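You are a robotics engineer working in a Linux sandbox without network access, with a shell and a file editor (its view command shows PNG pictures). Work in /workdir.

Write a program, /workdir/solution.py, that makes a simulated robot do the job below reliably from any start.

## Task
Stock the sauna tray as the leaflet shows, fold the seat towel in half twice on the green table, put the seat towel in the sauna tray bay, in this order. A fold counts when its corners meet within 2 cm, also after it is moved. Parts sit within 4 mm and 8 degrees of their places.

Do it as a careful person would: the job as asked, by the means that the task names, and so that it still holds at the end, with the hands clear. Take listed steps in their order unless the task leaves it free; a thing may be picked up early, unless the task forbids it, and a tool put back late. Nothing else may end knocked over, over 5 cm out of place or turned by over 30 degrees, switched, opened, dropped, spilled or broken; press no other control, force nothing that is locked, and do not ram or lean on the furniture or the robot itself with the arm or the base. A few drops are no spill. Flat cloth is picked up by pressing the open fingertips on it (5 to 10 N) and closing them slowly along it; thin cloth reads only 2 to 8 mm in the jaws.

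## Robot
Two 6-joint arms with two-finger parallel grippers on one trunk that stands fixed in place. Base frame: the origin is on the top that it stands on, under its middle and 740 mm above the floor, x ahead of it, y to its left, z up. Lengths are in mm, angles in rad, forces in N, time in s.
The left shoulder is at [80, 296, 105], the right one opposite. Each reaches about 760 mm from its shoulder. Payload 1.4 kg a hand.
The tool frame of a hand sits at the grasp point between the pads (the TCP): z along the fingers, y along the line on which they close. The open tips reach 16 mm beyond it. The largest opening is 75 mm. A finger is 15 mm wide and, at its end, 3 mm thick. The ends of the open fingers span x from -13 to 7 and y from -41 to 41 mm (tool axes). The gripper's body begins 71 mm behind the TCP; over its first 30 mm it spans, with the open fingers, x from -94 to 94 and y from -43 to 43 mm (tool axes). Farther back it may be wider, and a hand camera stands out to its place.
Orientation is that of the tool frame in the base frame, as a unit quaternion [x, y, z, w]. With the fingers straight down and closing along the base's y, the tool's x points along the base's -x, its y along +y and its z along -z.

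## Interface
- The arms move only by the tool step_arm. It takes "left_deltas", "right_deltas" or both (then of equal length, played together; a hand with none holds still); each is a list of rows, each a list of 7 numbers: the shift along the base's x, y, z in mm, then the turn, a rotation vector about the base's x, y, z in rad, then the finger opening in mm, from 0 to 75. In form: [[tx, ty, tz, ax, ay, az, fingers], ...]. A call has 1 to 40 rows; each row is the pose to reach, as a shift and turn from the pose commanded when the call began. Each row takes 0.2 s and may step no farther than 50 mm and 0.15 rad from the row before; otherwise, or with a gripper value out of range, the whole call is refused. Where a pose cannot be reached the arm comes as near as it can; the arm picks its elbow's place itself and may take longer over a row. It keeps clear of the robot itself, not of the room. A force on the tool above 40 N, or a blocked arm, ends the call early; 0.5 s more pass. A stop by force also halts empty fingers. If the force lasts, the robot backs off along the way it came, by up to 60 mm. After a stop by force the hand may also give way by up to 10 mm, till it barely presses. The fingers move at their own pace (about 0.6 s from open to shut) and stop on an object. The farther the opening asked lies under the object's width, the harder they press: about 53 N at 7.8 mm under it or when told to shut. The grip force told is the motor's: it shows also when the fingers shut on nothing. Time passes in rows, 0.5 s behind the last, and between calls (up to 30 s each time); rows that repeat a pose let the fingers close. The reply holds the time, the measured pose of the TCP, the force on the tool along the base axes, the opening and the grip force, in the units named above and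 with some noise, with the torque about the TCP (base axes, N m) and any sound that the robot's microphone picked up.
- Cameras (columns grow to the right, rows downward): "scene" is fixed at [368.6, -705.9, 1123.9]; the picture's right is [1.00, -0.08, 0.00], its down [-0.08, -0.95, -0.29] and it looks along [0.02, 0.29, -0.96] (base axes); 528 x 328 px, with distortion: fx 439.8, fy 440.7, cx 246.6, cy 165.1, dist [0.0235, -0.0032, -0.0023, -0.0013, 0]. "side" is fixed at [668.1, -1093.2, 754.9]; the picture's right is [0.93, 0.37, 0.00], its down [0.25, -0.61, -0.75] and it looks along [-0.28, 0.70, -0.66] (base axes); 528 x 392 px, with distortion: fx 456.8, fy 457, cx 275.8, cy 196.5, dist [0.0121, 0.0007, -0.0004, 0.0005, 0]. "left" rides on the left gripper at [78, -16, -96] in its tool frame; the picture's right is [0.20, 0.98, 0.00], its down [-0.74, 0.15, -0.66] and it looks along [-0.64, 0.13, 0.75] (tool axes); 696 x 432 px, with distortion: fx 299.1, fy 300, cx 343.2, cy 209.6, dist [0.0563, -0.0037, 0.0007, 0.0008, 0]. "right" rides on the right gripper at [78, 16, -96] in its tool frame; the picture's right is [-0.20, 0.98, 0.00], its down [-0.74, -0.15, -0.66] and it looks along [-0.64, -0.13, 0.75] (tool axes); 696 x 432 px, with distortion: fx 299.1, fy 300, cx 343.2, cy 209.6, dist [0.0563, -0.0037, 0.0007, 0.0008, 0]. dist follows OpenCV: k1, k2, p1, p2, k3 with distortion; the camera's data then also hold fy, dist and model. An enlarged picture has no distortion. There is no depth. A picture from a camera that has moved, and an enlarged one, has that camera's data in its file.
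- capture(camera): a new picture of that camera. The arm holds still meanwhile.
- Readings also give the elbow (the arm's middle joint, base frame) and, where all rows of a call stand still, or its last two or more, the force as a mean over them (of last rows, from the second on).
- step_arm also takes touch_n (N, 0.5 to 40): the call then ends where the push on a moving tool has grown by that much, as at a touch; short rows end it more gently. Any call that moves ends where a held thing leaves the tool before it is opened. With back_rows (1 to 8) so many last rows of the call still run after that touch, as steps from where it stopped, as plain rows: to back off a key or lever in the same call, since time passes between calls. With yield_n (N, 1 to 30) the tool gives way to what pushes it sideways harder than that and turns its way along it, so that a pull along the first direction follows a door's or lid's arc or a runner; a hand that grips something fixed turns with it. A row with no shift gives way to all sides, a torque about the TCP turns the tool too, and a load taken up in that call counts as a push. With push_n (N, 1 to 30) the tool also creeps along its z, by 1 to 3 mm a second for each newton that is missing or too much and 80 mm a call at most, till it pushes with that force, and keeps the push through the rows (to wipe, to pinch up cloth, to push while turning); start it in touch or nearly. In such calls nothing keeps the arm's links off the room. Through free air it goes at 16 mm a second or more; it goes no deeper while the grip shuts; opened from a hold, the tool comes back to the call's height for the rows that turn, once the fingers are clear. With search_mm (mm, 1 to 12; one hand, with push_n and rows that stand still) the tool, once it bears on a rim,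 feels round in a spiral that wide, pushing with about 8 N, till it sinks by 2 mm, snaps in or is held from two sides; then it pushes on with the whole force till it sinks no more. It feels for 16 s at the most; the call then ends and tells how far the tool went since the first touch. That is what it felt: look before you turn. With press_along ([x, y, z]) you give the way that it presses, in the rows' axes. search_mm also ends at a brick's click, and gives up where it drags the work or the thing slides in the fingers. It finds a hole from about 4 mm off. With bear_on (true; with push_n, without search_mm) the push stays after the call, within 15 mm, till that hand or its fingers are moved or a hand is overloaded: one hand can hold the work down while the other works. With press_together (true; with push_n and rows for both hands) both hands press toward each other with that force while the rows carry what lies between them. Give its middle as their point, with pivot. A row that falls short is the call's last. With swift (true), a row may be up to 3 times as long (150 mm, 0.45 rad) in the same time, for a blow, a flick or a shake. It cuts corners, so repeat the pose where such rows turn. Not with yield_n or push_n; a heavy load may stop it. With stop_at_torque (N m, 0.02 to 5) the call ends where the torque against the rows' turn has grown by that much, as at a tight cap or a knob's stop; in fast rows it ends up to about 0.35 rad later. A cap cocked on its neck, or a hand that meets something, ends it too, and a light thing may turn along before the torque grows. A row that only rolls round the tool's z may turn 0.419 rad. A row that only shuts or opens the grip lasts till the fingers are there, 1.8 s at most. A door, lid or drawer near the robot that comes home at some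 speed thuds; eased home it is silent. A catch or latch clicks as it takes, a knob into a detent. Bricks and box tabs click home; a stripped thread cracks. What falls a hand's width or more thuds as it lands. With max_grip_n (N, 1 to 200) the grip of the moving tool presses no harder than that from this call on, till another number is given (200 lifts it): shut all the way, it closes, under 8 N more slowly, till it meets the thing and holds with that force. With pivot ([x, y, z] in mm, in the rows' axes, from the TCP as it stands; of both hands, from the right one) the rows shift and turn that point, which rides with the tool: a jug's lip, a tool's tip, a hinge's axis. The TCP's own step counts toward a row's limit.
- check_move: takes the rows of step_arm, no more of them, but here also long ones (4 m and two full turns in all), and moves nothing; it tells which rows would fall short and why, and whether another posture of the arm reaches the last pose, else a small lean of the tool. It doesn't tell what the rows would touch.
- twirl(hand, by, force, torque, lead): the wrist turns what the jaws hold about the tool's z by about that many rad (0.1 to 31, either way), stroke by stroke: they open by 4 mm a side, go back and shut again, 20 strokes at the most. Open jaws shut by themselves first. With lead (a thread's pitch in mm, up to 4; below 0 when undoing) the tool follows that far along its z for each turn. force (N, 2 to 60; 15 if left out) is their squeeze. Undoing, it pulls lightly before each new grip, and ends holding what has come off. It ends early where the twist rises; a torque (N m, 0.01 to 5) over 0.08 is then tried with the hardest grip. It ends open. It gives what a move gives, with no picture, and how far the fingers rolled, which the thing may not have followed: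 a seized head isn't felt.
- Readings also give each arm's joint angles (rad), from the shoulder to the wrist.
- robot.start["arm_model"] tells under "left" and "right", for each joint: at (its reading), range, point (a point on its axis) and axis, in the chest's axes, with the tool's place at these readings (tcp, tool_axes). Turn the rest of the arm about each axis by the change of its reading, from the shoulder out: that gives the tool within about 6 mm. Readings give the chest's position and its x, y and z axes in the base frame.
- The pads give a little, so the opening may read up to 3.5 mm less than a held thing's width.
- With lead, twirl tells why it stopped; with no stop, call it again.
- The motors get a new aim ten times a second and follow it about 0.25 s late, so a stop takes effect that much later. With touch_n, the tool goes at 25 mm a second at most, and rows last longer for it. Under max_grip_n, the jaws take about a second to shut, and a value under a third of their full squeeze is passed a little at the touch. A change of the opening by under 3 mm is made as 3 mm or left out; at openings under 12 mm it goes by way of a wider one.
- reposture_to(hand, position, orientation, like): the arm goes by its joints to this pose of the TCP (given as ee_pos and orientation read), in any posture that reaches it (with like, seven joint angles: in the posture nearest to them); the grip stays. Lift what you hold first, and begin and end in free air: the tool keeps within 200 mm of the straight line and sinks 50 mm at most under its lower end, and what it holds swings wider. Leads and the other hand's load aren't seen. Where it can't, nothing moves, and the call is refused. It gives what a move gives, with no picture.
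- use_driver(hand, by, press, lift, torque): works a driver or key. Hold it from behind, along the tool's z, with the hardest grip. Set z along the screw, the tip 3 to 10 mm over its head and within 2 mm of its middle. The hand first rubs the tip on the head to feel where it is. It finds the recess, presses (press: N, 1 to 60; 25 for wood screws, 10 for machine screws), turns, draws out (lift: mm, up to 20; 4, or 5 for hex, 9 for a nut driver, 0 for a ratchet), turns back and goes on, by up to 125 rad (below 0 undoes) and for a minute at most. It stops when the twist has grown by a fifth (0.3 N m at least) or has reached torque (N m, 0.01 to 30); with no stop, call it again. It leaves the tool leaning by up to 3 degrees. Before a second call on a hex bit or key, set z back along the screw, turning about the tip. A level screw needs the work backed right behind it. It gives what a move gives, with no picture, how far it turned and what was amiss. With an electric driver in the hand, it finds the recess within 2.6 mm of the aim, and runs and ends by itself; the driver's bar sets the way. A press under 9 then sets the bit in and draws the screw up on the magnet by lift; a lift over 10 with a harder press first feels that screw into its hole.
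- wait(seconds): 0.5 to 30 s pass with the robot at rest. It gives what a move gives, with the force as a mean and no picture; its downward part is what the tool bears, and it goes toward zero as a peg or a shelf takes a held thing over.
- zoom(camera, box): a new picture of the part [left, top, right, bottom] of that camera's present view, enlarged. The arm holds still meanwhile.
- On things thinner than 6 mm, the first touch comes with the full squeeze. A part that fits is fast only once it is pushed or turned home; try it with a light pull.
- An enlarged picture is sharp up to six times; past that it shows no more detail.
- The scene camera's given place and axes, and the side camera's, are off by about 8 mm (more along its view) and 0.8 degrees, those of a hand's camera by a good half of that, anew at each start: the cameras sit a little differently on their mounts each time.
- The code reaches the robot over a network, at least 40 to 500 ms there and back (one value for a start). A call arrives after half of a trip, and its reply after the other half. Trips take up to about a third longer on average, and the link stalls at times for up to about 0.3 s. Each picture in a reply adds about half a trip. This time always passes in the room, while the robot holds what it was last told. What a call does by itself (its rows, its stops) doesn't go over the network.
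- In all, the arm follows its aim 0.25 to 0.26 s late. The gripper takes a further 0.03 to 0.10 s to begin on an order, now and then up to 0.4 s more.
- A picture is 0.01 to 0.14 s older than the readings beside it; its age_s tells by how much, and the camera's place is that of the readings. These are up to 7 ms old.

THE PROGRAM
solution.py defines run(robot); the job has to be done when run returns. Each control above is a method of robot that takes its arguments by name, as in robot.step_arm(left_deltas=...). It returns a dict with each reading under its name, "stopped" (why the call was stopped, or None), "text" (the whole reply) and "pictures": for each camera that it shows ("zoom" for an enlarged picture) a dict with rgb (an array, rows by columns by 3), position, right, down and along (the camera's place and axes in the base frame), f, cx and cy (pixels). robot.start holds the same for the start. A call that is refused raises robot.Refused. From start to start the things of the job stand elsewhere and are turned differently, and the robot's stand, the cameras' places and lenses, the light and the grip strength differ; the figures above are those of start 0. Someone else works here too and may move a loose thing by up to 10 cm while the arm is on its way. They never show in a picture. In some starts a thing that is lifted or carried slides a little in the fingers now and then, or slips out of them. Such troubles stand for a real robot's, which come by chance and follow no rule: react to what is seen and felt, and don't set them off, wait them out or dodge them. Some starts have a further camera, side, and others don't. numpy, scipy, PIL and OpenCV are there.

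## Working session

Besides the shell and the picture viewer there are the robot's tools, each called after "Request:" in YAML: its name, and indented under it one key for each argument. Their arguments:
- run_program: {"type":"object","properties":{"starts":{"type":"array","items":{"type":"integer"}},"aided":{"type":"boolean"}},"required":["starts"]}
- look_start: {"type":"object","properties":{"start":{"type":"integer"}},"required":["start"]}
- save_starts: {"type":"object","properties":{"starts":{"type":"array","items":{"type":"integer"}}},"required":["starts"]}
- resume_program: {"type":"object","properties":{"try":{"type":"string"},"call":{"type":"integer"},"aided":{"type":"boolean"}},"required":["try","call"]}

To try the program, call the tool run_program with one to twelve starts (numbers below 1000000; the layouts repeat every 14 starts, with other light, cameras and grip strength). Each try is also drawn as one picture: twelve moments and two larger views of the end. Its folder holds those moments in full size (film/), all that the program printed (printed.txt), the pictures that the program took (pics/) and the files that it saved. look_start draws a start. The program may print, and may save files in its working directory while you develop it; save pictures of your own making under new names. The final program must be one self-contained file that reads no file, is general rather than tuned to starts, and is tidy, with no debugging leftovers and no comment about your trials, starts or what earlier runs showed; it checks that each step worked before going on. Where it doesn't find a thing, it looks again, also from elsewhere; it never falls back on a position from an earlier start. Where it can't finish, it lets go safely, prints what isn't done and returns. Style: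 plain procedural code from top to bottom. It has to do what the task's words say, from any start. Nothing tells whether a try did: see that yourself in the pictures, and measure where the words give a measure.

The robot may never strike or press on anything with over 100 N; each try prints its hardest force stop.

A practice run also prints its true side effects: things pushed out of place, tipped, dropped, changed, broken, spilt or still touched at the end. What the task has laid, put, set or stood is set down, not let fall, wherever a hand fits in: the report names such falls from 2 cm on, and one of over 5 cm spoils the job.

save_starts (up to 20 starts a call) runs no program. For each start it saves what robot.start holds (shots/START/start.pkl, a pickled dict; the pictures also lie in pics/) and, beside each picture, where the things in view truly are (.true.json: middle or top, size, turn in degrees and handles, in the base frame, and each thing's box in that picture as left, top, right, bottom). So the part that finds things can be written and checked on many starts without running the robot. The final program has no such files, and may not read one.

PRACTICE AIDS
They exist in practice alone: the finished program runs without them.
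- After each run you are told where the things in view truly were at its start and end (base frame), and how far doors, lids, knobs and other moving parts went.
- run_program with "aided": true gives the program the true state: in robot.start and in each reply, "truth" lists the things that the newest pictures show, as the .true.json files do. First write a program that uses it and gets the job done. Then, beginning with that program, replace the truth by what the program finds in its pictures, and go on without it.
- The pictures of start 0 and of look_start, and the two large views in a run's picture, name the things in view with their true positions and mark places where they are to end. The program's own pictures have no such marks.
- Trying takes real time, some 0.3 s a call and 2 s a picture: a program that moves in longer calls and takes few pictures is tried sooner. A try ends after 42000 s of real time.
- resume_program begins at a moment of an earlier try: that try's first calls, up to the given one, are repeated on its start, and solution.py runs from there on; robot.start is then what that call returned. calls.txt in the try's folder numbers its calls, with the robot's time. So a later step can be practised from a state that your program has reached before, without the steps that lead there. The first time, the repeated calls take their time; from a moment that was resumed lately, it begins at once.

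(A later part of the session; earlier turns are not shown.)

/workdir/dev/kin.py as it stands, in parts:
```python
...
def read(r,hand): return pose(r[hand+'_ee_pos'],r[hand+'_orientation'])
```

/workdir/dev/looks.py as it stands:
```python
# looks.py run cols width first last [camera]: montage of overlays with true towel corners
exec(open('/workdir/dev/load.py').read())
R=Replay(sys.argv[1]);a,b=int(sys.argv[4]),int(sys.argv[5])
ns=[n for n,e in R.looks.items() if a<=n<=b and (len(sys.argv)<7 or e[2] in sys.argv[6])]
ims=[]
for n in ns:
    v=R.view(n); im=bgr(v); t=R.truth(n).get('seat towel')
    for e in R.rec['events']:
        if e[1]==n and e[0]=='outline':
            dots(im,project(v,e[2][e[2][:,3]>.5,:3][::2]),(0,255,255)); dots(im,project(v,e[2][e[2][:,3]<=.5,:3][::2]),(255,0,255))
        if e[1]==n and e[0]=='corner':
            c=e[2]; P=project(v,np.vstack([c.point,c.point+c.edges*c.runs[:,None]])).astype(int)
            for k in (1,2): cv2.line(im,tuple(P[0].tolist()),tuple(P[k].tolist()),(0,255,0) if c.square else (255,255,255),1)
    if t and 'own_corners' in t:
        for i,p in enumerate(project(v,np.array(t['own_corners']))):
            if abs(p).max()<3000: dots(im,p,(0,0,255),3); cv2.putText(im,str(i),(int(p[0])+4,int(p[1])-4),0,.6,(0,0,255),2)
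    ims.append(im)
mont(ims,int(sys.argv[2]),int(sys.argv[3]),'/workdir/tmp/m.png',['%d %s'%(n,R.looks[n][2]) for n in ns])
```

```bash
cd /workdir && awk '$1>=317 && $1<=428' runs/060_start2/log.txt | grep -v "  step" | cut -c1-150 | grep -v "PINCH$\|TAKE_TIP" | awk '$1>=355'; cat > dev/lk.py <<'E'
# lk.py run cols width n n n: chosen looks with outlines
import sys; want=list(map(int,sys.argv[4:])); sys.argv=sys.argv[:4]+['0','9999']
exec(open('/workdir/dev/looks.py').read().replace("ims=[]\n","ns=[n for n in ns if n in want]; ims=[]\n"))
E
python dev/lk.py 060_start2 3 520 $(grep " outline" runs/060_start2/log.txt | awk '$1>=317 && $1<=428 {print $1}' | tr '\n' ' ')
```

```text
355 t636 RELEASE left
357 t640 RELEASE right
363 t656  outline left 645 TRUE 158 56 3 | 206 -276 3 | 498 -232 16 | 412 88 17 open 0.76
364 t659  corner 154 52 square 94 runs [220 220] true#0 err -4.2 -4.0 2.0
364 t659  corner 202 -286 square 85 runs [220 220] true#1 err -3.6 -9.7 2.0
364 t659 FIRST_FOLD
366 t663  outline left 1019 TRUE 158 56 3 | 206 -276 3 | 498 -232 16 | 412 88 17 open 0.76
366 t663  corner 155 53 square 94 runs [64 60] true#0 err -3.3 -3.4 2.0
372 t674 PINCHED left 2.4 2.9 1.2 1.0 yaw -135 lean 9
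373 t674 TOOK left [0] -2 -1 4 gap 2.4
373 t674 SAY Trying again: no room for the right arm at its goal.
373 t674 FREE_HANDS
373 t674 RELEASE left
375 t679 FOLD_TOWEL
375 t679 SPREAD
378 t685  outline left 632 TRUE 161 53 9 | 202 -272 3 | 497 -232 16 | 411 88 17 open 0.76
379 t689  corner 163 51 square 103 runs [200 220] true#0 err 2.3 -1.7 -4.0
379 t689  corner 200 -272 square 89 runs [220 220] true#1 err -1.9 0.5 2.0
379 t689 FIRST_FOLD
381 t693  outline left 489 TRUE 161 53 9 | 202 -272 3 | 497 -232 16 | 411 88 17 open 0.76
381 t693  corner 159 48 square 101 runs [72 56] true#0 err -1.5 -4.8 -4.0
386 t703 PINCHED left 2.7 2.5 0.8 1.1 yaw -137 lean 9
387 t703 TOOK left [0] -1 -2 1 gap 2.7
390 t710  outline right 283 TRUE 183 34 18 | 202 -271 3 | 497 -232 16 | 411 88 17 open 0.75
390 t710  corner 201 -273 square 87 runs [66 42] true#1 err -0.8 -1.7 2.0
397 t721 PINCHED right 4.9 -2.2 2.1 -2.9 yaw -74 lean 9
398 t721 TOOK right [1] -9 1 14 gap 4.9
405 t742  outline left 457 TRUE 245 117 208 | 520 -9 204 | 448 -232 3 | 141 -107 15 open 0.66
405 t742  corner 134 -128 square 83 runs [188  90] true#3 err -6.5 -21.0 -10.0
405 t742  corner 326 -198 BLUNT 62 runs [220  12] true#2 err -122.0 34.5 2.0
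406 t742  outline right 497 TRUE 245 117 208 | 521 -9 204 | 448 -232 3 | 141 -107 15 open 0.67
406 t742  corner 482 -141 BLUNT 59 runs [12 76] true#2 err 33.8 91.3 2.0
406 t742  corner 790 -35 BLUNT 56 runs [220  12] true#1 err 268.9 -25.5 -199.0
408 t746  outline left 715 TRUE 180 -20 97 | 456 -142 88 | 448 -232 3 | 141 -107 15 open 0.56
408 t746  corner 137 -123 square 84 runs [164  76] true#3 err -4.0 -16.4 -10.0
408 t746  corner 474 -241 BLUNT 177 runs [102  12] true#2 err 25.6 -8.9 2.0
409 t746  outline right 333 TRUE 180 -20 97 | 456 -142 88 | 448 -232 3 | 141 -107 15 open 0.56
409 t746  corner 348 -195 BLUNT 80 runs [ 12 118] true#2 err -100.3 37.0 2.0
409 t746  corner 446 -232 square 93 runs [106  84] true#2 err -1.9 0.3 2.0
412 t751 GRIP right [1 2] -11 -0 12 | -18 -26 27 gap 2.7
412 t751 LET_DOWN
414 t755 INSPECT_FOLD
417 t762  outline right 645 TRUE 144 -107 16 | 443 -232 8 | 448 -232 3 | 141 -110 11 open 0.51
421 t776  outline left 517 TRUE 144 -107 16 | 443 -232 8 | 448 -232 3 | 141 -110 11 open 0.51
422 t780  corner 208 80 square 86 runs [220 220] true#0 err 64.4 186.7 -6.0
422 t780  corner 140 -106 square 92 runs [154 220] true#3 err -1.1 3.7 -1.0
422 t780  corner 511 -56 BLUNT 73 runs [ 12 220] true#2 err 63.5 176.3 7.0
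422 t780  corner 432 -207 BLUNT 81 runs [220 158] true#1 err -11.2 25.1 2.0
424 t783  outline left 528 TRUE 144 -107 16 | 443 -232 8 | 448 -232 3 | 141 -110 11 open 0.51
425 t787  corner 209 74 square 86 runs [220 220] true#0 err 65.1 181.1 -6.0
425 t787  corner 139 -110 BLUNT 87 runs [206  12] true#3 err -1.7 -0.3 -1.0
425 t787  corner 511 -62 BLUNT 89 runs [ 12 220] true#2 err 62.7 170.4 7.0
425 t787  corner 446 -210 BLUNT 112 runs [ 52 104] true#1 err 2.5 22.0 2.0
425 t787 SAY Trying again: the fold is not even.
425 t787 FREE_HANDS
425 t787 FOLD_TOWEL
425 t787 SPREAD
427 t790  outline left 525 TRUE 144 -107 16 | 443 -232 8 | 448 -232 3 | 141 -110 11 open 0.51
428 t794  corner 208 75 square 85 runs [220 220] true#0 err 63.6 182.1 -11.0
428 t794  corner 136 -119 square 88 runs [194 118] true#3 err -4.9 -9.0 -6.0
428 t794  corner 136 -119 square 88 runs [190 126] true#3 err -4.9 -8.8 -6.0
428 t794  corner 208 75 square 85 runs [220 220] true#0 err 63.9 181.9 -11.0
428 t794  corner 434 -227 BLUNT 80 runs [220  12] true#1 err -8.9 5.4 -3.0
428 t794  corner 512 -63 BLUNT 76 runs [ 12 220] true#2 err 64.0 168.5 2.0
428 t794 CHOSE {'left': '208 75', 'right': '136 -119'}
428 t794 LAY_OUT
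```

View /workdir/tmp/m.png

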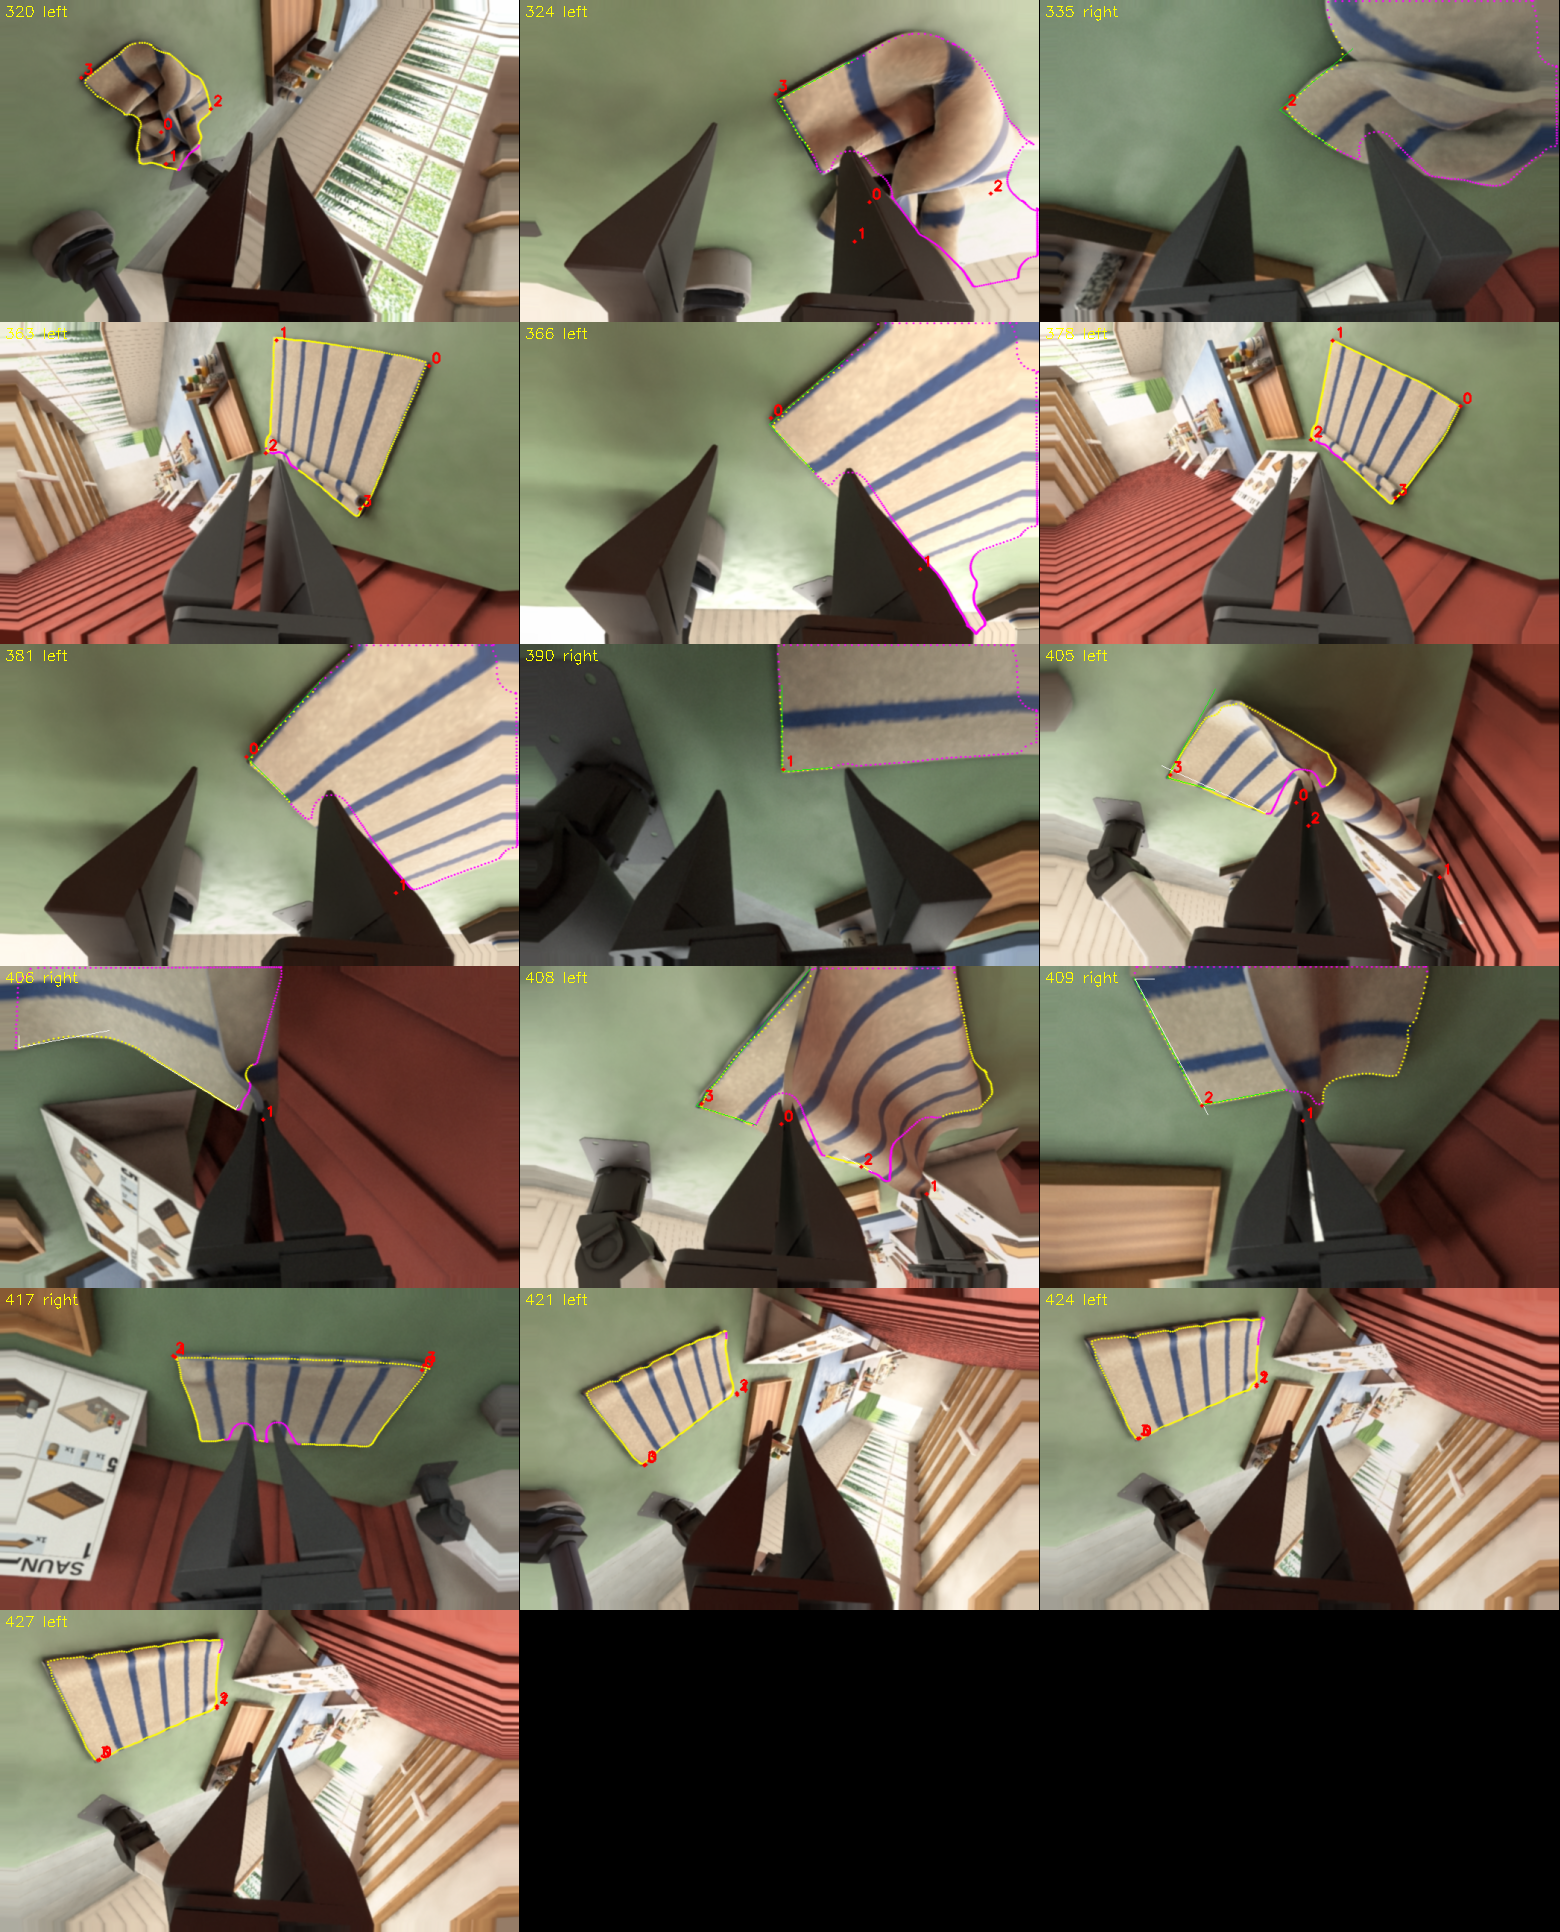

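```bash
cd /workdir; wc -l dev/src/*.py; cat dev/src/90_cloth.py
```

```text
   126 dev/src/10_geometry.py
    28 dev/src/15_body.py
   137 dev/src/20_things.py
   209 dev/src/30_vision.py
   155 dev/src/40_arms.py
   160 dev/src/50_planning.py
   352 dev/src/60_survey.py
   171 dev/src/70_grasps.py
   353 dev/src/80_stocking.py
   280 dev/src/90_cloth.py
    81 dev/src/92_spreading.py
   134 dev/src/95_folding.py
    31 dev/src/99_run.py
  2217 total


# ---------------------------------------------------------------- seeing the towel

TOWEL_SIDES, TOWEL_THICKNESS = np.array([335.0, 390.0]), 5.0


def towel_outline(job, hand, layers=1):
    """The towel's outline, anticlockwise, in the hand camera's view: rows 2 mm apart of x, y, z and if it is a true edge."""
    view = look(job, hand)
    note_room(job, view)
    view.scale = view.lens[0, 0] / view.pose[2, 3]
    mask, blind = towel_mask(job, view)
    pixels = max(cv2.findContours(mask, cv2.RETR_EXTERNAL, cv2.CHAIN_APPROX_NONE)[0], key=len)[:, 0]
    true_edge = 1 - cv2.dilate(blind, np.ones((9, 9)), borderValue=1)[pixels[:, 1], pixels[:, 0]]
    rows = np.c_[unproject(view, cv2.blur(np.float32(pixels), (1, 5)), 0), true_edge]
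    rows = rows[::1 if cv2.contourArea(np.float32(rows[:, :2]), True) > 0 else -1]
    to_camera = view.pose[:3, 3] - rows[:, :3]
    hindmost = np.cross(np.roll(rows, -4, 0)[:, :3] - np.roll(rows, 4, 0)[:, :3], to_camera)[:, 2:] > 0
    rows[:, :2] += to_camera[:, :2] / to_camera[:, 2:] * np.where(hindmost, layers + 0.3, 0.3) * TOWEL_THICKNESS
    along = np.r_[0, np.cumsum(np.minimum(norm(np.diff(rows[:, :2], axis=0), axis=1), 20))]
    rows[:, 2] = layers * TOWEL_THICKNESS
    return np.stack([np.interp(np.arange(0, along[-1], 2), along, column) for column in rows.T], 1)


def corner_at(edge, index):
    """The corner near a point of the outline: its place, its two edges' directions, and how far each runs straight."""
    lines, runs = [], []
    for way in (-1, 1):
        rows = edge[(index + way * np.arange(6, 110)) % len(edge)]
        dx, dy, x, y = cv2.fitLine(np.float32(rows[:20, :2]), cv2.DIST_HUBER, 0, 0.01, 0.01)[:, 0]
        start, direction = np.array([x, y, rows[0, 2]]), np.array([dx, dy, 0]) * np.sign((rows[19] - rows[0])[:2] @ [dx, dy])
        off = norm(np.cross(rows[:, :3] - start, direction), axis=1)
        lines.append((start, direction))
        runs.append(12 + 2 * np.cumprod((off < 3 + 0.2 * np.arange(len(rows))) & (rows[:, 3] > 0.5)).sum())
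    (a, along_a), (b, along_b) = lines
    point = a + along_a * np.linalg.lstsq(np.c_[along_a, -along_b], b - a, rcond=None)[0][0]
    inward = unit(np.cross([0, 0, 1], edge[(index + 14) % len(edge), :3] - edge[index - 14, :3]))
    square = abs(along_a @ along_b) < 0.35 and norm(point - edge[index, :3]) < 12 and min(runs) > 35
    return SimpleNamespace(point=point if square else edge[index, :3], square=square, runs=np.array(runs), layers=round(point[2] / TOWEL_THICKNESS),
                           edges=np.array([along_a, along_b]), inward=unit(along_a + along_b) if square else inward,
                           merit=square - 2 * abs(along_a @ along_b) + min(*runs, 80) / 80)


def farthest(edge, direction):
    """The corner that sticks out most in a direction."""
    return corner_at(edge, np.where(edge[:, 3] > 0.5, edge[:, :3] @ direction, -np.inf).argmax())


def tips_of(edge):
    """The corners of the outline, the most like a corner of the towel's own first."""
    back, ahead = unit(edge[:, :3] - np.roll(edge, 12, 0)[:, :3]), unit(np.roll(edge, -12, 0)[:, :3] - edge[:, :3])
    bend = np.arctan2(np.cross(back, ahead)[:, 2], (back * ahead).sum(1)) * (edge[:, 3] > 0.5)
    peaks = np.flatnonzero((bend > 0.7) & (bend == np.max([np.roll(bend, k) for k in range(-15, 16)], 0)))
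    return sorted((corner_at(edge, index) for index in peaks), key=lambda tip: -tip.merit)


# ---------------------------------------------------------------- handling cloth

TIP_LENGTH, PINCH_OPENING = 16.0, 54.0
PRESS = {"push_n": 7, "press_along": [0, 0, -1]}
RADIAL = np.nan


def within_reach(job, hand, poses, leans=np.arange(0, 1.8, 0.02)):
    """Joint readings for the poses, each tipped outward as far as it takes to reach it."""
    places = poses[..., None, :3, 3]
    outward = shift(*np.moveaxis(places, -1, 0)) @ turn(2, heading(places - arm_foot(hand)))
    q = joints_for(job, hand, outward @ turn(1, -leans) @ inv(outward) @ poses[..., None, :, :])
    first = np.minimum(joint_room(q, 4), 0.08).argmax(-1)
    return np.take_along_axis(q, first[..., None, None], -2)[..., 0, :]


def stop_pose(hand, frame, stop):
    """The upright tool pose for a stop: a point in the frame and the hand's heading there, or RADIAL."""
    point = apply(frame, np.array([stop[:3]], float))[..., 0, :]
    return tool_at(point, heading(point - arm_foot(hand)) if np.isnan(stop[3]) else heading(frame[..., :3, 0]) + stop[3], 0)


def mirrored(hand, stops):
    """Stops that are given for the left hand, for either hand."""
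    return np.array(stops, float) * [1, -SIDE[hand], 1, -SIDE[hand]]


def both_hands(stops):
    return {hand: mirrored(hand, stops) for hand in SIDE}


def overlook(job, hand, points):
    """Take a hand's camera to where it sees as many of the points as it can, from as steeply above as it can."""
    near = np.clip(0.7 * norm(np.ptp(points, axis=0)), 220, 380)
    postures = viewpoints(job, hand, points.mean(0), near, near + 240, points)
    score = outlook(true_links(job, hand, postures)[3] @ mount(job, hand), points) - 0.03 * abs(postures - joints_now(job, hand)).sum(1)
    travel(job, hand, postures[(score + job.rng.uniform(0, 0.05, len(score))).argmax()], 14)


def roomiest(job, xs, ys, yaws, stops):
    """Of these frames on the table, one near the middle in which the hands have room at their stops: x, y, z, heading, tilt."""
    places, room = grid(xs, ys, yaws), 15
    frames = shift(places[:, 0], places[:, 1], 0) @ turn(2, places[:, 2])
    for hand in SIDE:
        for *point, yaw, tilt in stops[hand]:
            q = joints_for(job, hand, frames @ tool_at(point, yaw, tilt))
            room = np.minimum(room, own_clearance(job, hand, q, 30, solids_but(job))[0])
    return frames[(room - abs(places - places.mean(0)) @ [0.1, 0.1, 30]).argmax()]


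def press_down(job, hand, pose, opening):
    """Bring the open fingers down to about this pose, till they press on what lies there."""
    follow(job, {hand: straight(job, hand, shift(0, 0, 32) @ pose, shift(0, 0, 14) @ pose)}, 10, {hand: opening})
    settle(job, hand, shift(0, 0, 14) @ pose, 1.5, 2)
    for rows in (8, 4, 4, 4):
        height = tool_now(job, hand)[2, 3]
        set_fingers(job, hand, [opening] * rows, **PRESS)
        if height - tool_now(job, hand)[2, 3] < 1.5:
            break


def feel_table(job, hand, places):
    """Touch the table at one of the places that the hand's camera shows to be bare, and correct the arm's height by that."""
    overlook(job, hand, places)
    view = look(job, hand)
    note_room(job, view)
    bare = sample(cv2.blur(np.float32(likeness(view, "table") > 0.6) * (1 - view.hidden), (41, 41)), project(view, places)[:, None])[:, 0]
    poses = tool_at(places + [0, 0, TIP_LENGTH], heading(places - arm_foot(hand)), 0)
    above = joints_for(job, hand, shift(0, 0, 45) @ poses)
    best = (300 * bare + np.minimum(clearance(job, hand, above, 14, solids_but(job)), 40) - 0.1 * norm(places - places.mean(0), axis=1)).argmax()
    travel(job, hand, above[best])
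    press_down(job, hand, poses[best], 14)
    job.arms[hand].errors[8] -= np.clip(tool_now(job, hand)[2, 3] - TIP_LENGTH, -9, 9)
    follow(job, {hand: straight(job, hand, shift(0, 0, 70) @ poses[best])})


def prepare_desk(job):
    """Look round the table in front of the robot, learn the left arm's errors, and choose where to work.

    The towel is spread on the desk, and folded on the bench; the x of both frames points away from the robot.
    """
    overlook(job, "right", places_round((300, 120), 150, 150))
    note_room(job, look(job, "right"))
    calibrate_left(job, np.array([330, -150, 0]))
    job.wall_foot = job.wall_foot[::4]
    feel_table(job, "left", places_round((200, 70), 120, 20))
    job.towel_places, job.towel = places_round(inv(job.towel.inverse)[:2, 3], 120, 120), None
    place_frames(job)


def place_frames(job):
    job.desk = roomiest(job, np.arange(120, 181, 10), np.arange(-160, -79, 10), [0.1, 0.2, 0.3],
                        {"left": [(40, 150, 16, -2.5, 0), (290, 160, 32, -1.05, 0.3)],
                         "right": [(40, -150, 16, -1.4, 0), (290, -160, 32, 1.05, 0.3)]})
    job.bench = roomiest(job, np.arange(107, 148, 10), np.arange(-115, -44, 10), np.arange(-0.54, -0.33, 0.05),
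                         {"left": [(10, 10, 27, -0.93, 0), (24, 180, 16, -2.45, 0), (315, 185, 37, -0.69, 0.55)],
                          "right": [(313, 22, 27, 0.17, 0), (24, 15, 16, 2.98, 0), (311, 10, 37, 0.16, 0.38)]})


def holds_cloth(job, hand):
    return 1.0 < gap(job, hand) < 35 and job.arms[hand].opening == 0


def glide(job, goals, step=22):
    """Move along straight lines through each hand's poses, if there is room."""
    paths, bodies = {}, {hand: np.vstack(body_now(job, hand))[None] for hand in SIDE}
    for hand, poses in goals.items():
        corners = [tool_now(job, hand), *poses]
        paths[hand] = within_reach(job, hand, np.vstack([blend(a, b, 8) for a, b in zip(corners, corners[1:])]))
        room, bodies[hand] = own_clearance(job, hand, paths[hand], gap(job, hand), solids_but(job, "towel"))
        room = np.minimum(room, (bodies[hand][..., 2] - bodies[hand][..., 3]).min(-1))
        if room.min() < min(room[0], 0) - 3:
            raise Trouble(f"no room for the {hand} arm to move the towel")
    if apart(bodies["left"][:, ::2], bodies["right"][:, ::2]).min() < 15:
        raise Trouble("the arms would meet")
    follow(job, paths, step)


def draw(job, goals, step=22):
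    """Glide with the cloth in the fingers."""
    glide(job, goals, step)
    if not all(holds_cloth(job, hand) for hand in goals):
        raise Trouble("the towel slipped out of the fingers")


def sweep(job, ways, frame=None, step=22):
    """Take the cloth through each hand's stops, which are given in the desk's frame or another."""
    frame = job.desk if frame is None else frame
    draw(job, {hand: [stop_pose(hand, frame, stop) for stop in stops] for hand, stops in ways.items()}, step)


def plan_pinch(job, hand, tip, yaws, depth, further=0):
    """The roomiest way to pinch the cloth so deep inside a tip of its outline; the first headings are liked best.

    The inner fingertip pins the cloth. The outer one runs along the table and scoops the edge up against it,
    for which the hand leans more as the fingers close. The pin may lie further along the closing line.
    """
    pressed = 2.7 * tip.layers
    openings = np.r_[np.linspace(min(depth + further + 20, 75), 13 + tip.layers, 7 + 2 * tip.layers), 2.5 * tip.layers][:, None]
    sway = np.minimum(pressed / openings, 0.16 * tip.layers)
    rank, tilt = grid(np.arange(len(yaws)), np.arange(0, 0.81, 0.1)).T
    pins = tool_at((tip.point + depth * tip.inward) * [1, 1, 0], np.take(yaws, rank.astype(int)), tilt)
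    side = np.sign(pins[:, :3, 1] @ tip.inward)
    poses = shift(0, 0, pressed + 7 * np.sin(tilt)) @ pins @ shift(0, side * further, 0) @ turn(0, -side * sway)
    poses = poses @ shift(0, -side * openings / 2, -TIP_LENGTH)
    q = joints_for(job, hand, shift(0, 0, [[8], [45], [8]]) @ poses[[0, 0, -1]])
    room = np.min([*clearance(job, hand, q[:2], openings[0, 0], solids_but(job, "towel")),
                   clearance(job, hand, q[2], openings[-1, 0], solids_but(job, "towel"))], 0)
    score = np.where(room > 0, np.minimum(room, 6) - 8 * tilt - 0.7 * rank, -np.inf)
    if not np.isfinite(score.max()):
        raise Trouble(f"the {hand} hand has no room to pinch the towel")
    return SimpleNamespace(hand=hand, tip=tip, poses=poses[:, score.argmax()], openings=openings[:, 0], score=score.max())


def across(direction):
    """Headings at which the fingers close about along a direction, the truest first."""
    return heading(direction) + grid([0, -0.35, 0.35, -0.7, 0.7], [-np.pi / 2, np.pi / 2]).sum(1)


def pinch(job, plan):
    """Press the open fingertips on the cloth and close them along it. Gives whether they hold it.

    The plan gains the grip: the pose in which the shut fingers stand on the cloth as it lay.
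    """
    hand, start = plan.hand, plan.poses[0]
    press_down(job, hand, start, plan.openings[0])
    plan.grip = shift(*(tool_now(job, hand) - start)[:2, 3], 0) @ plan.poses[-1]
    play(job, {hand: reachable(job, hand, plan.poses[:-1] @ inv(start) @ tool_now(job, hand))}, {hand: plan.openings[:-1]}, **PRESS)
    play(job, {hand: reachable(job, hand, plan.poses[[-1] * 3] @ inv(plan.poses[-2]) @ tool_now(job, hand))}, {hand: 0}, max_grip_n=200)
    return holds_cloth(job, hand)


def release(job, hand):
    """Lower the cloth to the table, open the fingers and lift them off."""
    tool = tool_now(job, hand)
    if holds_cloth(job, hand) and tool[2, 3] > 36:
        sweep(job, {hand: [(*tool[:2, 3], 32, heading(tool[:3, 1]) - np.pi / 2)]}, np.eye(4), 14)
    set_fingers(job, hand, [20, 35, PINCH_OPENING])
    glide(job, {hand: [shift(0, 0, 75) @ tool_now(job, hand)]}, 15)


def free_hands(job):
    """Put down what the hands hold of the towel, and raise them off the table."""
    for hand in SIDE:
        if holds_cloth(job, hand) or tool_now(job, hand)[2, 3] < 60:
            release(job, hand)


def survey_towel(job, first, layers=1):
    """The outline of the towel, which is looked for where it was last seen or laid, and again if some of it is out of sight."""
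    edges = []
    for hand in (first, OTHER[first], first):
        park(job, OTHER[hand])
        overlook(job, hand, job.towel_places)
        edges.append(towel_outline(job, hand, layers))
        edge = max(edges, key=lambda edge: edge[:, 3].mean())
        job.towel_places = edge[::20, :3] + np.where(edge[::20, 3:] > 0.5, 10, 40) * unit(edge[::20, :3] - edge[:, :3].mean(0))
        if edge[:, 3].mean() > 0.85:
            break
    park(job, hand)
    return edge


def closer_look(job, hand, tip, yaws):
    """Take a hand to where it could pinch a tip of the towel. Gives the tip as its camera sees it from there."""
    if not holds_cloth(job, OTHER[hand]):
        park(job, OTHER[hand])
    travel(job, hand, joints_for(job, hand, shift(0, 0, 45) @ plan_pinch(job, hand, tip, yaws, 33).poses[0]), 75)
    edge = towel_outline(job, hand, tip.layers)
    edge[:, 3] *= norm(edge[:, :3] - tip.point, axis=1) < 60
    closer = farthest(edge, -tip.inward)
    return closer if edge[:, 3].any() and (closer.square or not tip.square) else tip


def take_tip(job, hand, tip, yaws, sheets=1):
    """Pinch the towel by a tip of its outline, till so many sheets are felt in the fingers. Gives the plan that worked."""
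    for depth in np.array([26, 33, 40]) + 5 * tip.layers:
        tip = closer_look(job, hand, tip, yaws)
        plan = plan_pinch(job, hand, tip, yaws, depth, 21 * (sheets > 1))
        if pinch(job, plan) and gap(job, hand) > 1.9 * sheets - 0.8:
            return plan
        release(job, hand)
    raise Trouble("the fingers missed the towel")
```

```bash
cd /workdir; cat dev/src/92_spreading.py
```

```text
# ---------------------------------------------------------------- spreading the towel

def desk_place(job, hand):
    return (inv(job.desk) @ tool_now(job, hand))[:3, 3]


def half_span(job):
    return norm(desk_place(job, "left") - desk_place(job, "right")) / 2


def edge_frame(tips):
    """The frame on the table midway between the left and right hand's tips; x is square to the edge, ahead of the hands."""
    left, right = tips["left"].point, tips["right"].point
    return shift(*(left + right)[:2] / 2, 0) @ turn(2, heading(left - right) - np.pi / 2)


def corners_of(edge, frame, end):
    """For each hand, the outline's corner on its side, at the frame's near end (-1) or far end (1)."""
    return {hand: farthest(edge, frame[:3, :3] @ [end, -SIDE[hand], 0]) for hand in SIDE}


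def span(tips):
    return norm(tips["left"].point - tips["right"].point)


def choose_tips(job, edge):
    """A tip for each hand, most likely the two ends of a short edge; or one for one hand if no two can be taken."""
    options = {hand: [] for hand in SIDE}
    for tip in tips_of(edge)[:6]:
        for hand in SIDE:
            with suppress(Trouble):
                options[hand].append((tip, tip.merit + 0.05 * plan_pinch(job, hand, tip, across(tip.inward), 31).score + job.rng.uniform(0, 0.4)))
    choices = [({hand: tip}, merit - 5) for hand in SIDE for tip, merit in options[hand]]
    for left, left_merit in options["left"]:
        for right, right_merit in options["right"]:
            tips = {"left": left, "right": right}
            askew = np.arccos(edge_frame(tips)[:3, 0] @ job.desk[:3, 0])
            if span(tips) > 170 and askew < 1.7:
                choices.append((tips, left_merit + right_merit - 0.4 * askew - 3 * (span(tips) > TOWEL_SIDES[0] + 20)))
    if not choices:
        raise Trouble("the towel lies out of reach")
    return max(choices, key=lambda choice: choice[1])[0]


def stretch(job):
    """Lift the towel with both hands and part them till the cloth holds them back. Gives half their distance."""
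    sweep(job, both_hands([(60, min(half_span(job), 125), 410, -1.05)]), step=30)
    lags = []
    while half_span(job) < 250 and (len(lags) < 2 or lags[-1] < 7):
        wanted = half_span(job) + 14
        sweep(job, both_hands([(60, wanted, 410, -1.05)]), step=8)
        lags.append(wanted - half_span(job))
    sweep(job, both_hands([(40, half_span(job) - sum(lags[-2:]) - 6, 410, -1.05)]))
    return half_span(job)


def lay_out(job, tips):
    """Let the towel hang from its tips, and draw it away from the robot so that its lower part trails on the table."""
    for hand, tip in tips.items():
        take_tip(job, hand, tip, across(tip.inward))
    sweep(job, {hand: [(*desk_place(job, hand)[:2], 70, RADIAL)] for hand in tips})
    job.towel_places = apply(job.desk, grid([20, 290], [-180, 180], [0]))
    half = stretch(job) if len(tips) == 2 else 0
    stops = [(x, half, z, -1.05) for x, z in [(40, 410), (40, 345), (170, 290), (250, 200), (280, 100), (290, 32)]]
    sweep(job, {hand: mirrored(hand, stops) for hand in tips})
    for hand in tips:
        release(job, hand)


def spread(job):
    """Lay the towel out till a short edge lies straight, with both its corners flat, towards the robot. Gives the corners."""
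    for _ in range(7):
        edge = survey_towel(job, "left")
        corners = corners_of(edge, job.desk, -1)
        if (all(corner.square and corner.runs.min() > 50 for corner in corners.values())
                and abs(span(corners) - TOWEL_SIDES[0]) < 18 and edge_frame(corners)[:3, 0] @ job.desk[:3, 0] > 0.9):
            return corners
        lay_out(job, choose_tips(job, edge))
    raise Trouble("the towel would not lie flat")
```

```bash
cd /workdir; cat dev/src/95_folding.py dev/src/99_run.py
```

```text
# ---------------------------------------------------------------- folding the towel

MIRROR_X, MIRROR_Y = np.diag([-1.0, 1, 1, 1]), np.diag([1.0, -1, 1, 1])
PACKET = TOWEL_SIDES / 2
# Where two layers are pinched and turned over, the lower one falls this much short; the first fold leaves it longer.
SHORTFALL = 13.0
# The upper layers slip back this far on the way into the bay; the second fold lays them as far ahead.
SHEAR = 5.0


def headings_near(frame, yaw):
    return heading(frame[:3, 0]) + yaw + np.array([0, 0.15, -0.15])


def take_edge(job, corners, yaws):
    """Pinch a corner with each hand in turn, at headings that are given in the edge's frame, and better the corners by the closer looks.

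    Gives the edge's frame and the grips in it.
    """
    sheets = {"left": 1, "right": corners["right"].layers}
    plans = {hand: take_tip(job, hand, corners[hand], headings_near(edge_frame(corners), yaw), sheets[hand]) for hand, yaw in yaws.items()}
    corners.update({hand: plan.tip for hand, plan in plans.items()})
    frame = edge_frame(corners)
    return frame, widened({hand: inv(frame) @ plan.grip for hand, plan in plans.items()}, 4)


def widened(grips, more):
    return {hand: shift(0, -SIDE[hand] * more / 2, 0) @ grip for hand, grip in grips.items()}


def move_edge(job, grips, frames, step=22):
    draw(job, {hand: frames @ grip for hand, grip in grips.items()}, step)


def sight_corners(job, frame, end, corners, layers):
    """Better the corners at an end of the frame by what each hand's own camera sees."""
    for hand in SIDE:
        corner = corners_of(towel_outline(job, hand, layers), frame, end)[hand]
        if corner.square:
            corners[hand] = corner


def let_down(job, inwards):
    """Open the fingers outward, clear of the lower layers, so that the corners fall flat; then lift the hands off."""
    openings, poses = np.linspace(14, 44, 4), {}
    for hand, inward in inwards.items():
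        tool = tool_now(job, hand)
        way = -np.sign(inward @ tool[:3, 1]) * tool[:3, 1]
        poses[hand] = shift(*np.outer(way * [1, 1, -1] + [0, 0, 0.15], (openings - 4) / 2)) @ tool
    play(job, {hand: within_reach(job, hand, path) for hand, path in poses.items()}, dict.fromkeys(inwards, openings))
    glide(job, {hand: [shift(0, 0, 20) @ path[-1] @ shift(0, 0, -50)] for hand, path in poses.items()}, 14)


def close_fold(job, grips, frame, end, rest):
    """Bring the edge in the fingers to the frame, which lies at the towel's near end (-1) or far end (1), and let go at a height."""
    move_edge(job, grips, frame @ shift([-30 * end, 0], 0, [rest + 30, rest + 13]), 10)
    move_edge(job, grips, frame @ shift([0], 0, [rest]), 5)
    let_down(job, {hand: frame[:3, :3] @ [-end, SIDE[hand], 0] for hand in SIDE})


def turning(hand, grip, share, tilt):
    """The grip turned a share of the way to facing the other hand, and tipped by tilt or more, both about the fingertips."""
    tips, tilt = grip @ shift(0, 0, TIP_LENGTH), np.maximum(tilt + np.arcsin(grip[2, 0]), 0)
    yaw = share * (SIDE[hand] * np.pi / 2 - heading(-grip[:3, 0]))
    return shift(*tips[:3, 3]) @ turn(2, yaw) @ shift(*-tips[:3, 3]) @ tips @ turn(1, -tilt) @ shift(0, 0, -TIP_LENGTH)


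def first_fold(job, corners):
    """Hang the towel by its short edge, lay its lower half across the bench, and bring the edge back over it."""
    picked, grips = take_edge(job, corners, {"left": -2.5, "right": -1.4})
    grips["left"] = turning("left", grips["left"], 0, 0.2)
    start, lower = job.bench @ shift(PACKET[0], 0, 0) @ turn(2, np.pi / 2), {}
    move_edge(job, grips, picked @ shift([20, 40, 30], 0, [90, 220, 400]))
    job.towel_places = apply(job.bench, grid([-15, 350], [-15, 210], [0]))
    move_edge(job, grips, blend(picked @ shift(30, 0, 400), start @ shift(-110, -40, 400), 3)[1:], 16)
    move_edge(job, grips, start @ shift([-80, 40, 210], [-35, 0, 0], [360, 335, 190]), 16)
    sight_corners(job, start, -1, lower, 1)
    move_edge(job, grips, start @ shift([60], 0, [80]), 16)
    sight_corners(job, start, -1, lower, 1)
    if len(lower) < 2 or abs(span(lower) - TOWEL_SIDES[0]) > 22:
        raise Trouble("the towel's lower corners do not lie flat")
    grips = widened(grips, np.clip(span(lower) - span(corners), -16, 6))
    close_fold(job, grips, edge_frame(lower) @ shift(SHORTFALL / 2, 0, 0) @ turn(2, -0.8 * SHORTFALL / span(lower)), -1, 3 * TOWEL_THICKNESS)


def second_fold(job, near, far):
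    """Turn the near half of the strip over onto the far half; the hands turn with the corners, to their own mirror image."""
    yaws = {"right": 2.98, "left": -2.45}
    corner = closer_look(job, "right", far["right"], headings_near(edge_frame(far), np.pi - yaws["right"]))
    picked, grips = take_edge(job, near, yaws)
    end = shift(*corner.point[:2], 0) @ turn(2, heading(corner.point - near["right"].point)) @ shift(SHEAR, span(near) / 2 - SHORTFALL, 0)
    rising = {hand: shift([40, 95, 143], 0, [34, 89, 110]) @ turning(hand, grip, np.array([0.1, 0.6, 1]), np.array([0.25, 0.55, 0.6]))
              for hand, grip in grips.items()}
    draw(job, {hand: [*picked @ poses, end @ MIRROR_X @ poses[1] @ MIRROR_Y] for hand, poses in rising.items()}, 16)
    grips = {hand: MIRROR_X @ turning(hand, grip, 0, 0.38) @ MIRROR_Y for hand, grip in grips.items()}
    grips["right"] = grips["right"] @ shift(0, 0, TIP_LENGTH) @ turn(0, -0.55) @ shift(0, 0, -TIP_LENGTH)
    move_edge(job, grips, end @ shift([-60], 0, [75]), 16)
    job.towel_places = apply(end, grid([-190, 15], [-115, 115], [0]))
    close_fold(job, grips, end, 1, 4.5 * TOWEL_THICKNESS)


def inspect_fold(job, layers, size):
    """The near and far corners of the folded towel, if its outline is a rectangle of about this size."""
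    for hand in ("right", "left"):
        edge = survey_towel(job, hand, layers)
        near, far = corners_of(edge, job.bench, -1), corners_of(edge, job.bench, 1)
        sides = np.array([[norm(far[side].point - near[side].point) for side in SIDE], [span(near), span(far)]])
        if abs(sides.T - size).max() < 24:
            return near, far
    raise Trouble("the fold is not even")


def fold_towel(job):
    """Spread the towel and fold it in half twice. Gives the corner at which its own corners meet."""
    first_fold(job, spread(job))
    second_fold(job, *inspect_fold(job, 2, [TOWEL_SIDES[0], PACKET[1]]))
    return inspect_fold(job, 4, PACKET)[1]["right"]


def stow(job, corner):
    """Scoop up the corner where the folded towel's layers end, and draw it over the bay's wall to its opposite corner."""
    check_tray(job)
    plan = take_tip(job, "right", corner, heading(corner.inward) - 0.75 * np.pi + np.array([0, 0.15, -0.15]), 4)
    picked = shift(*plan.tip.point[:2], 0) @ turn(2, heading(plan.tip.inward) - 0.75 * np.pi)
    place = job.tray @ shift(*BAY_MIDDLE + PACKET * [0.5, -0.5] - [14, 2], TRAY_FLOOR)
    grip = inv(picked) @ plan.grip
    move_edge(job, {"right": grip}, picked @ shift([0], -10, 30), 8)
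    grip = tool_at((grip @ shift(0, 0, TIP_LENGTH))[:3, 3] * [1, 1, 0], heading(-grip[:3, 0]), 0.3) @ shift(0, 0, -TIP_LENGTH)
    move_edge(job, {"right": grip}, np.array([picked @ shift(40, -40, 110), *place @ shift([-150, -50], [160, 48], [130, 70])]), 14)
    move_edge(job, {"right": grip}, place @ shift([0], 0, 4 * TOWEL_THICKNESS), 8)
    let_down(job, {"right": place[:3, 1]})
    park(job, "right")


# ---------------------------------------------------------------- the job

def prepare(job):
    """Clear the scene camera's view, find everything, and learn the right arm's errors."""
    if tool_now(job, "right")[1, 3] > -450:
        rise(job, "right")
    follow(job, {"right": np.array([joints_now(job, "right"), PARKED["right"]])})
    survey(job)
    shift_world(job, calibrate(job) @ inv(job.tray))


def finish_towel(job):
    """Fold the towel and lay it in the bay, beginning anew when a step goes wrong."""
    for attempt in range(5):
        try:
            free_hands(job)
            return stow(job, fold_towel(job))
        except Trouble as trouble:
            print(f"Trying again: {trouble}.")
    raise Trouble("the towel could not be folded")


def run(robot):
    job = begin(robot)
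    prepare(job)
    for name in PARTS:
        stock(job, name)
    prepare_desk(job)
    finish_towel(job)
```

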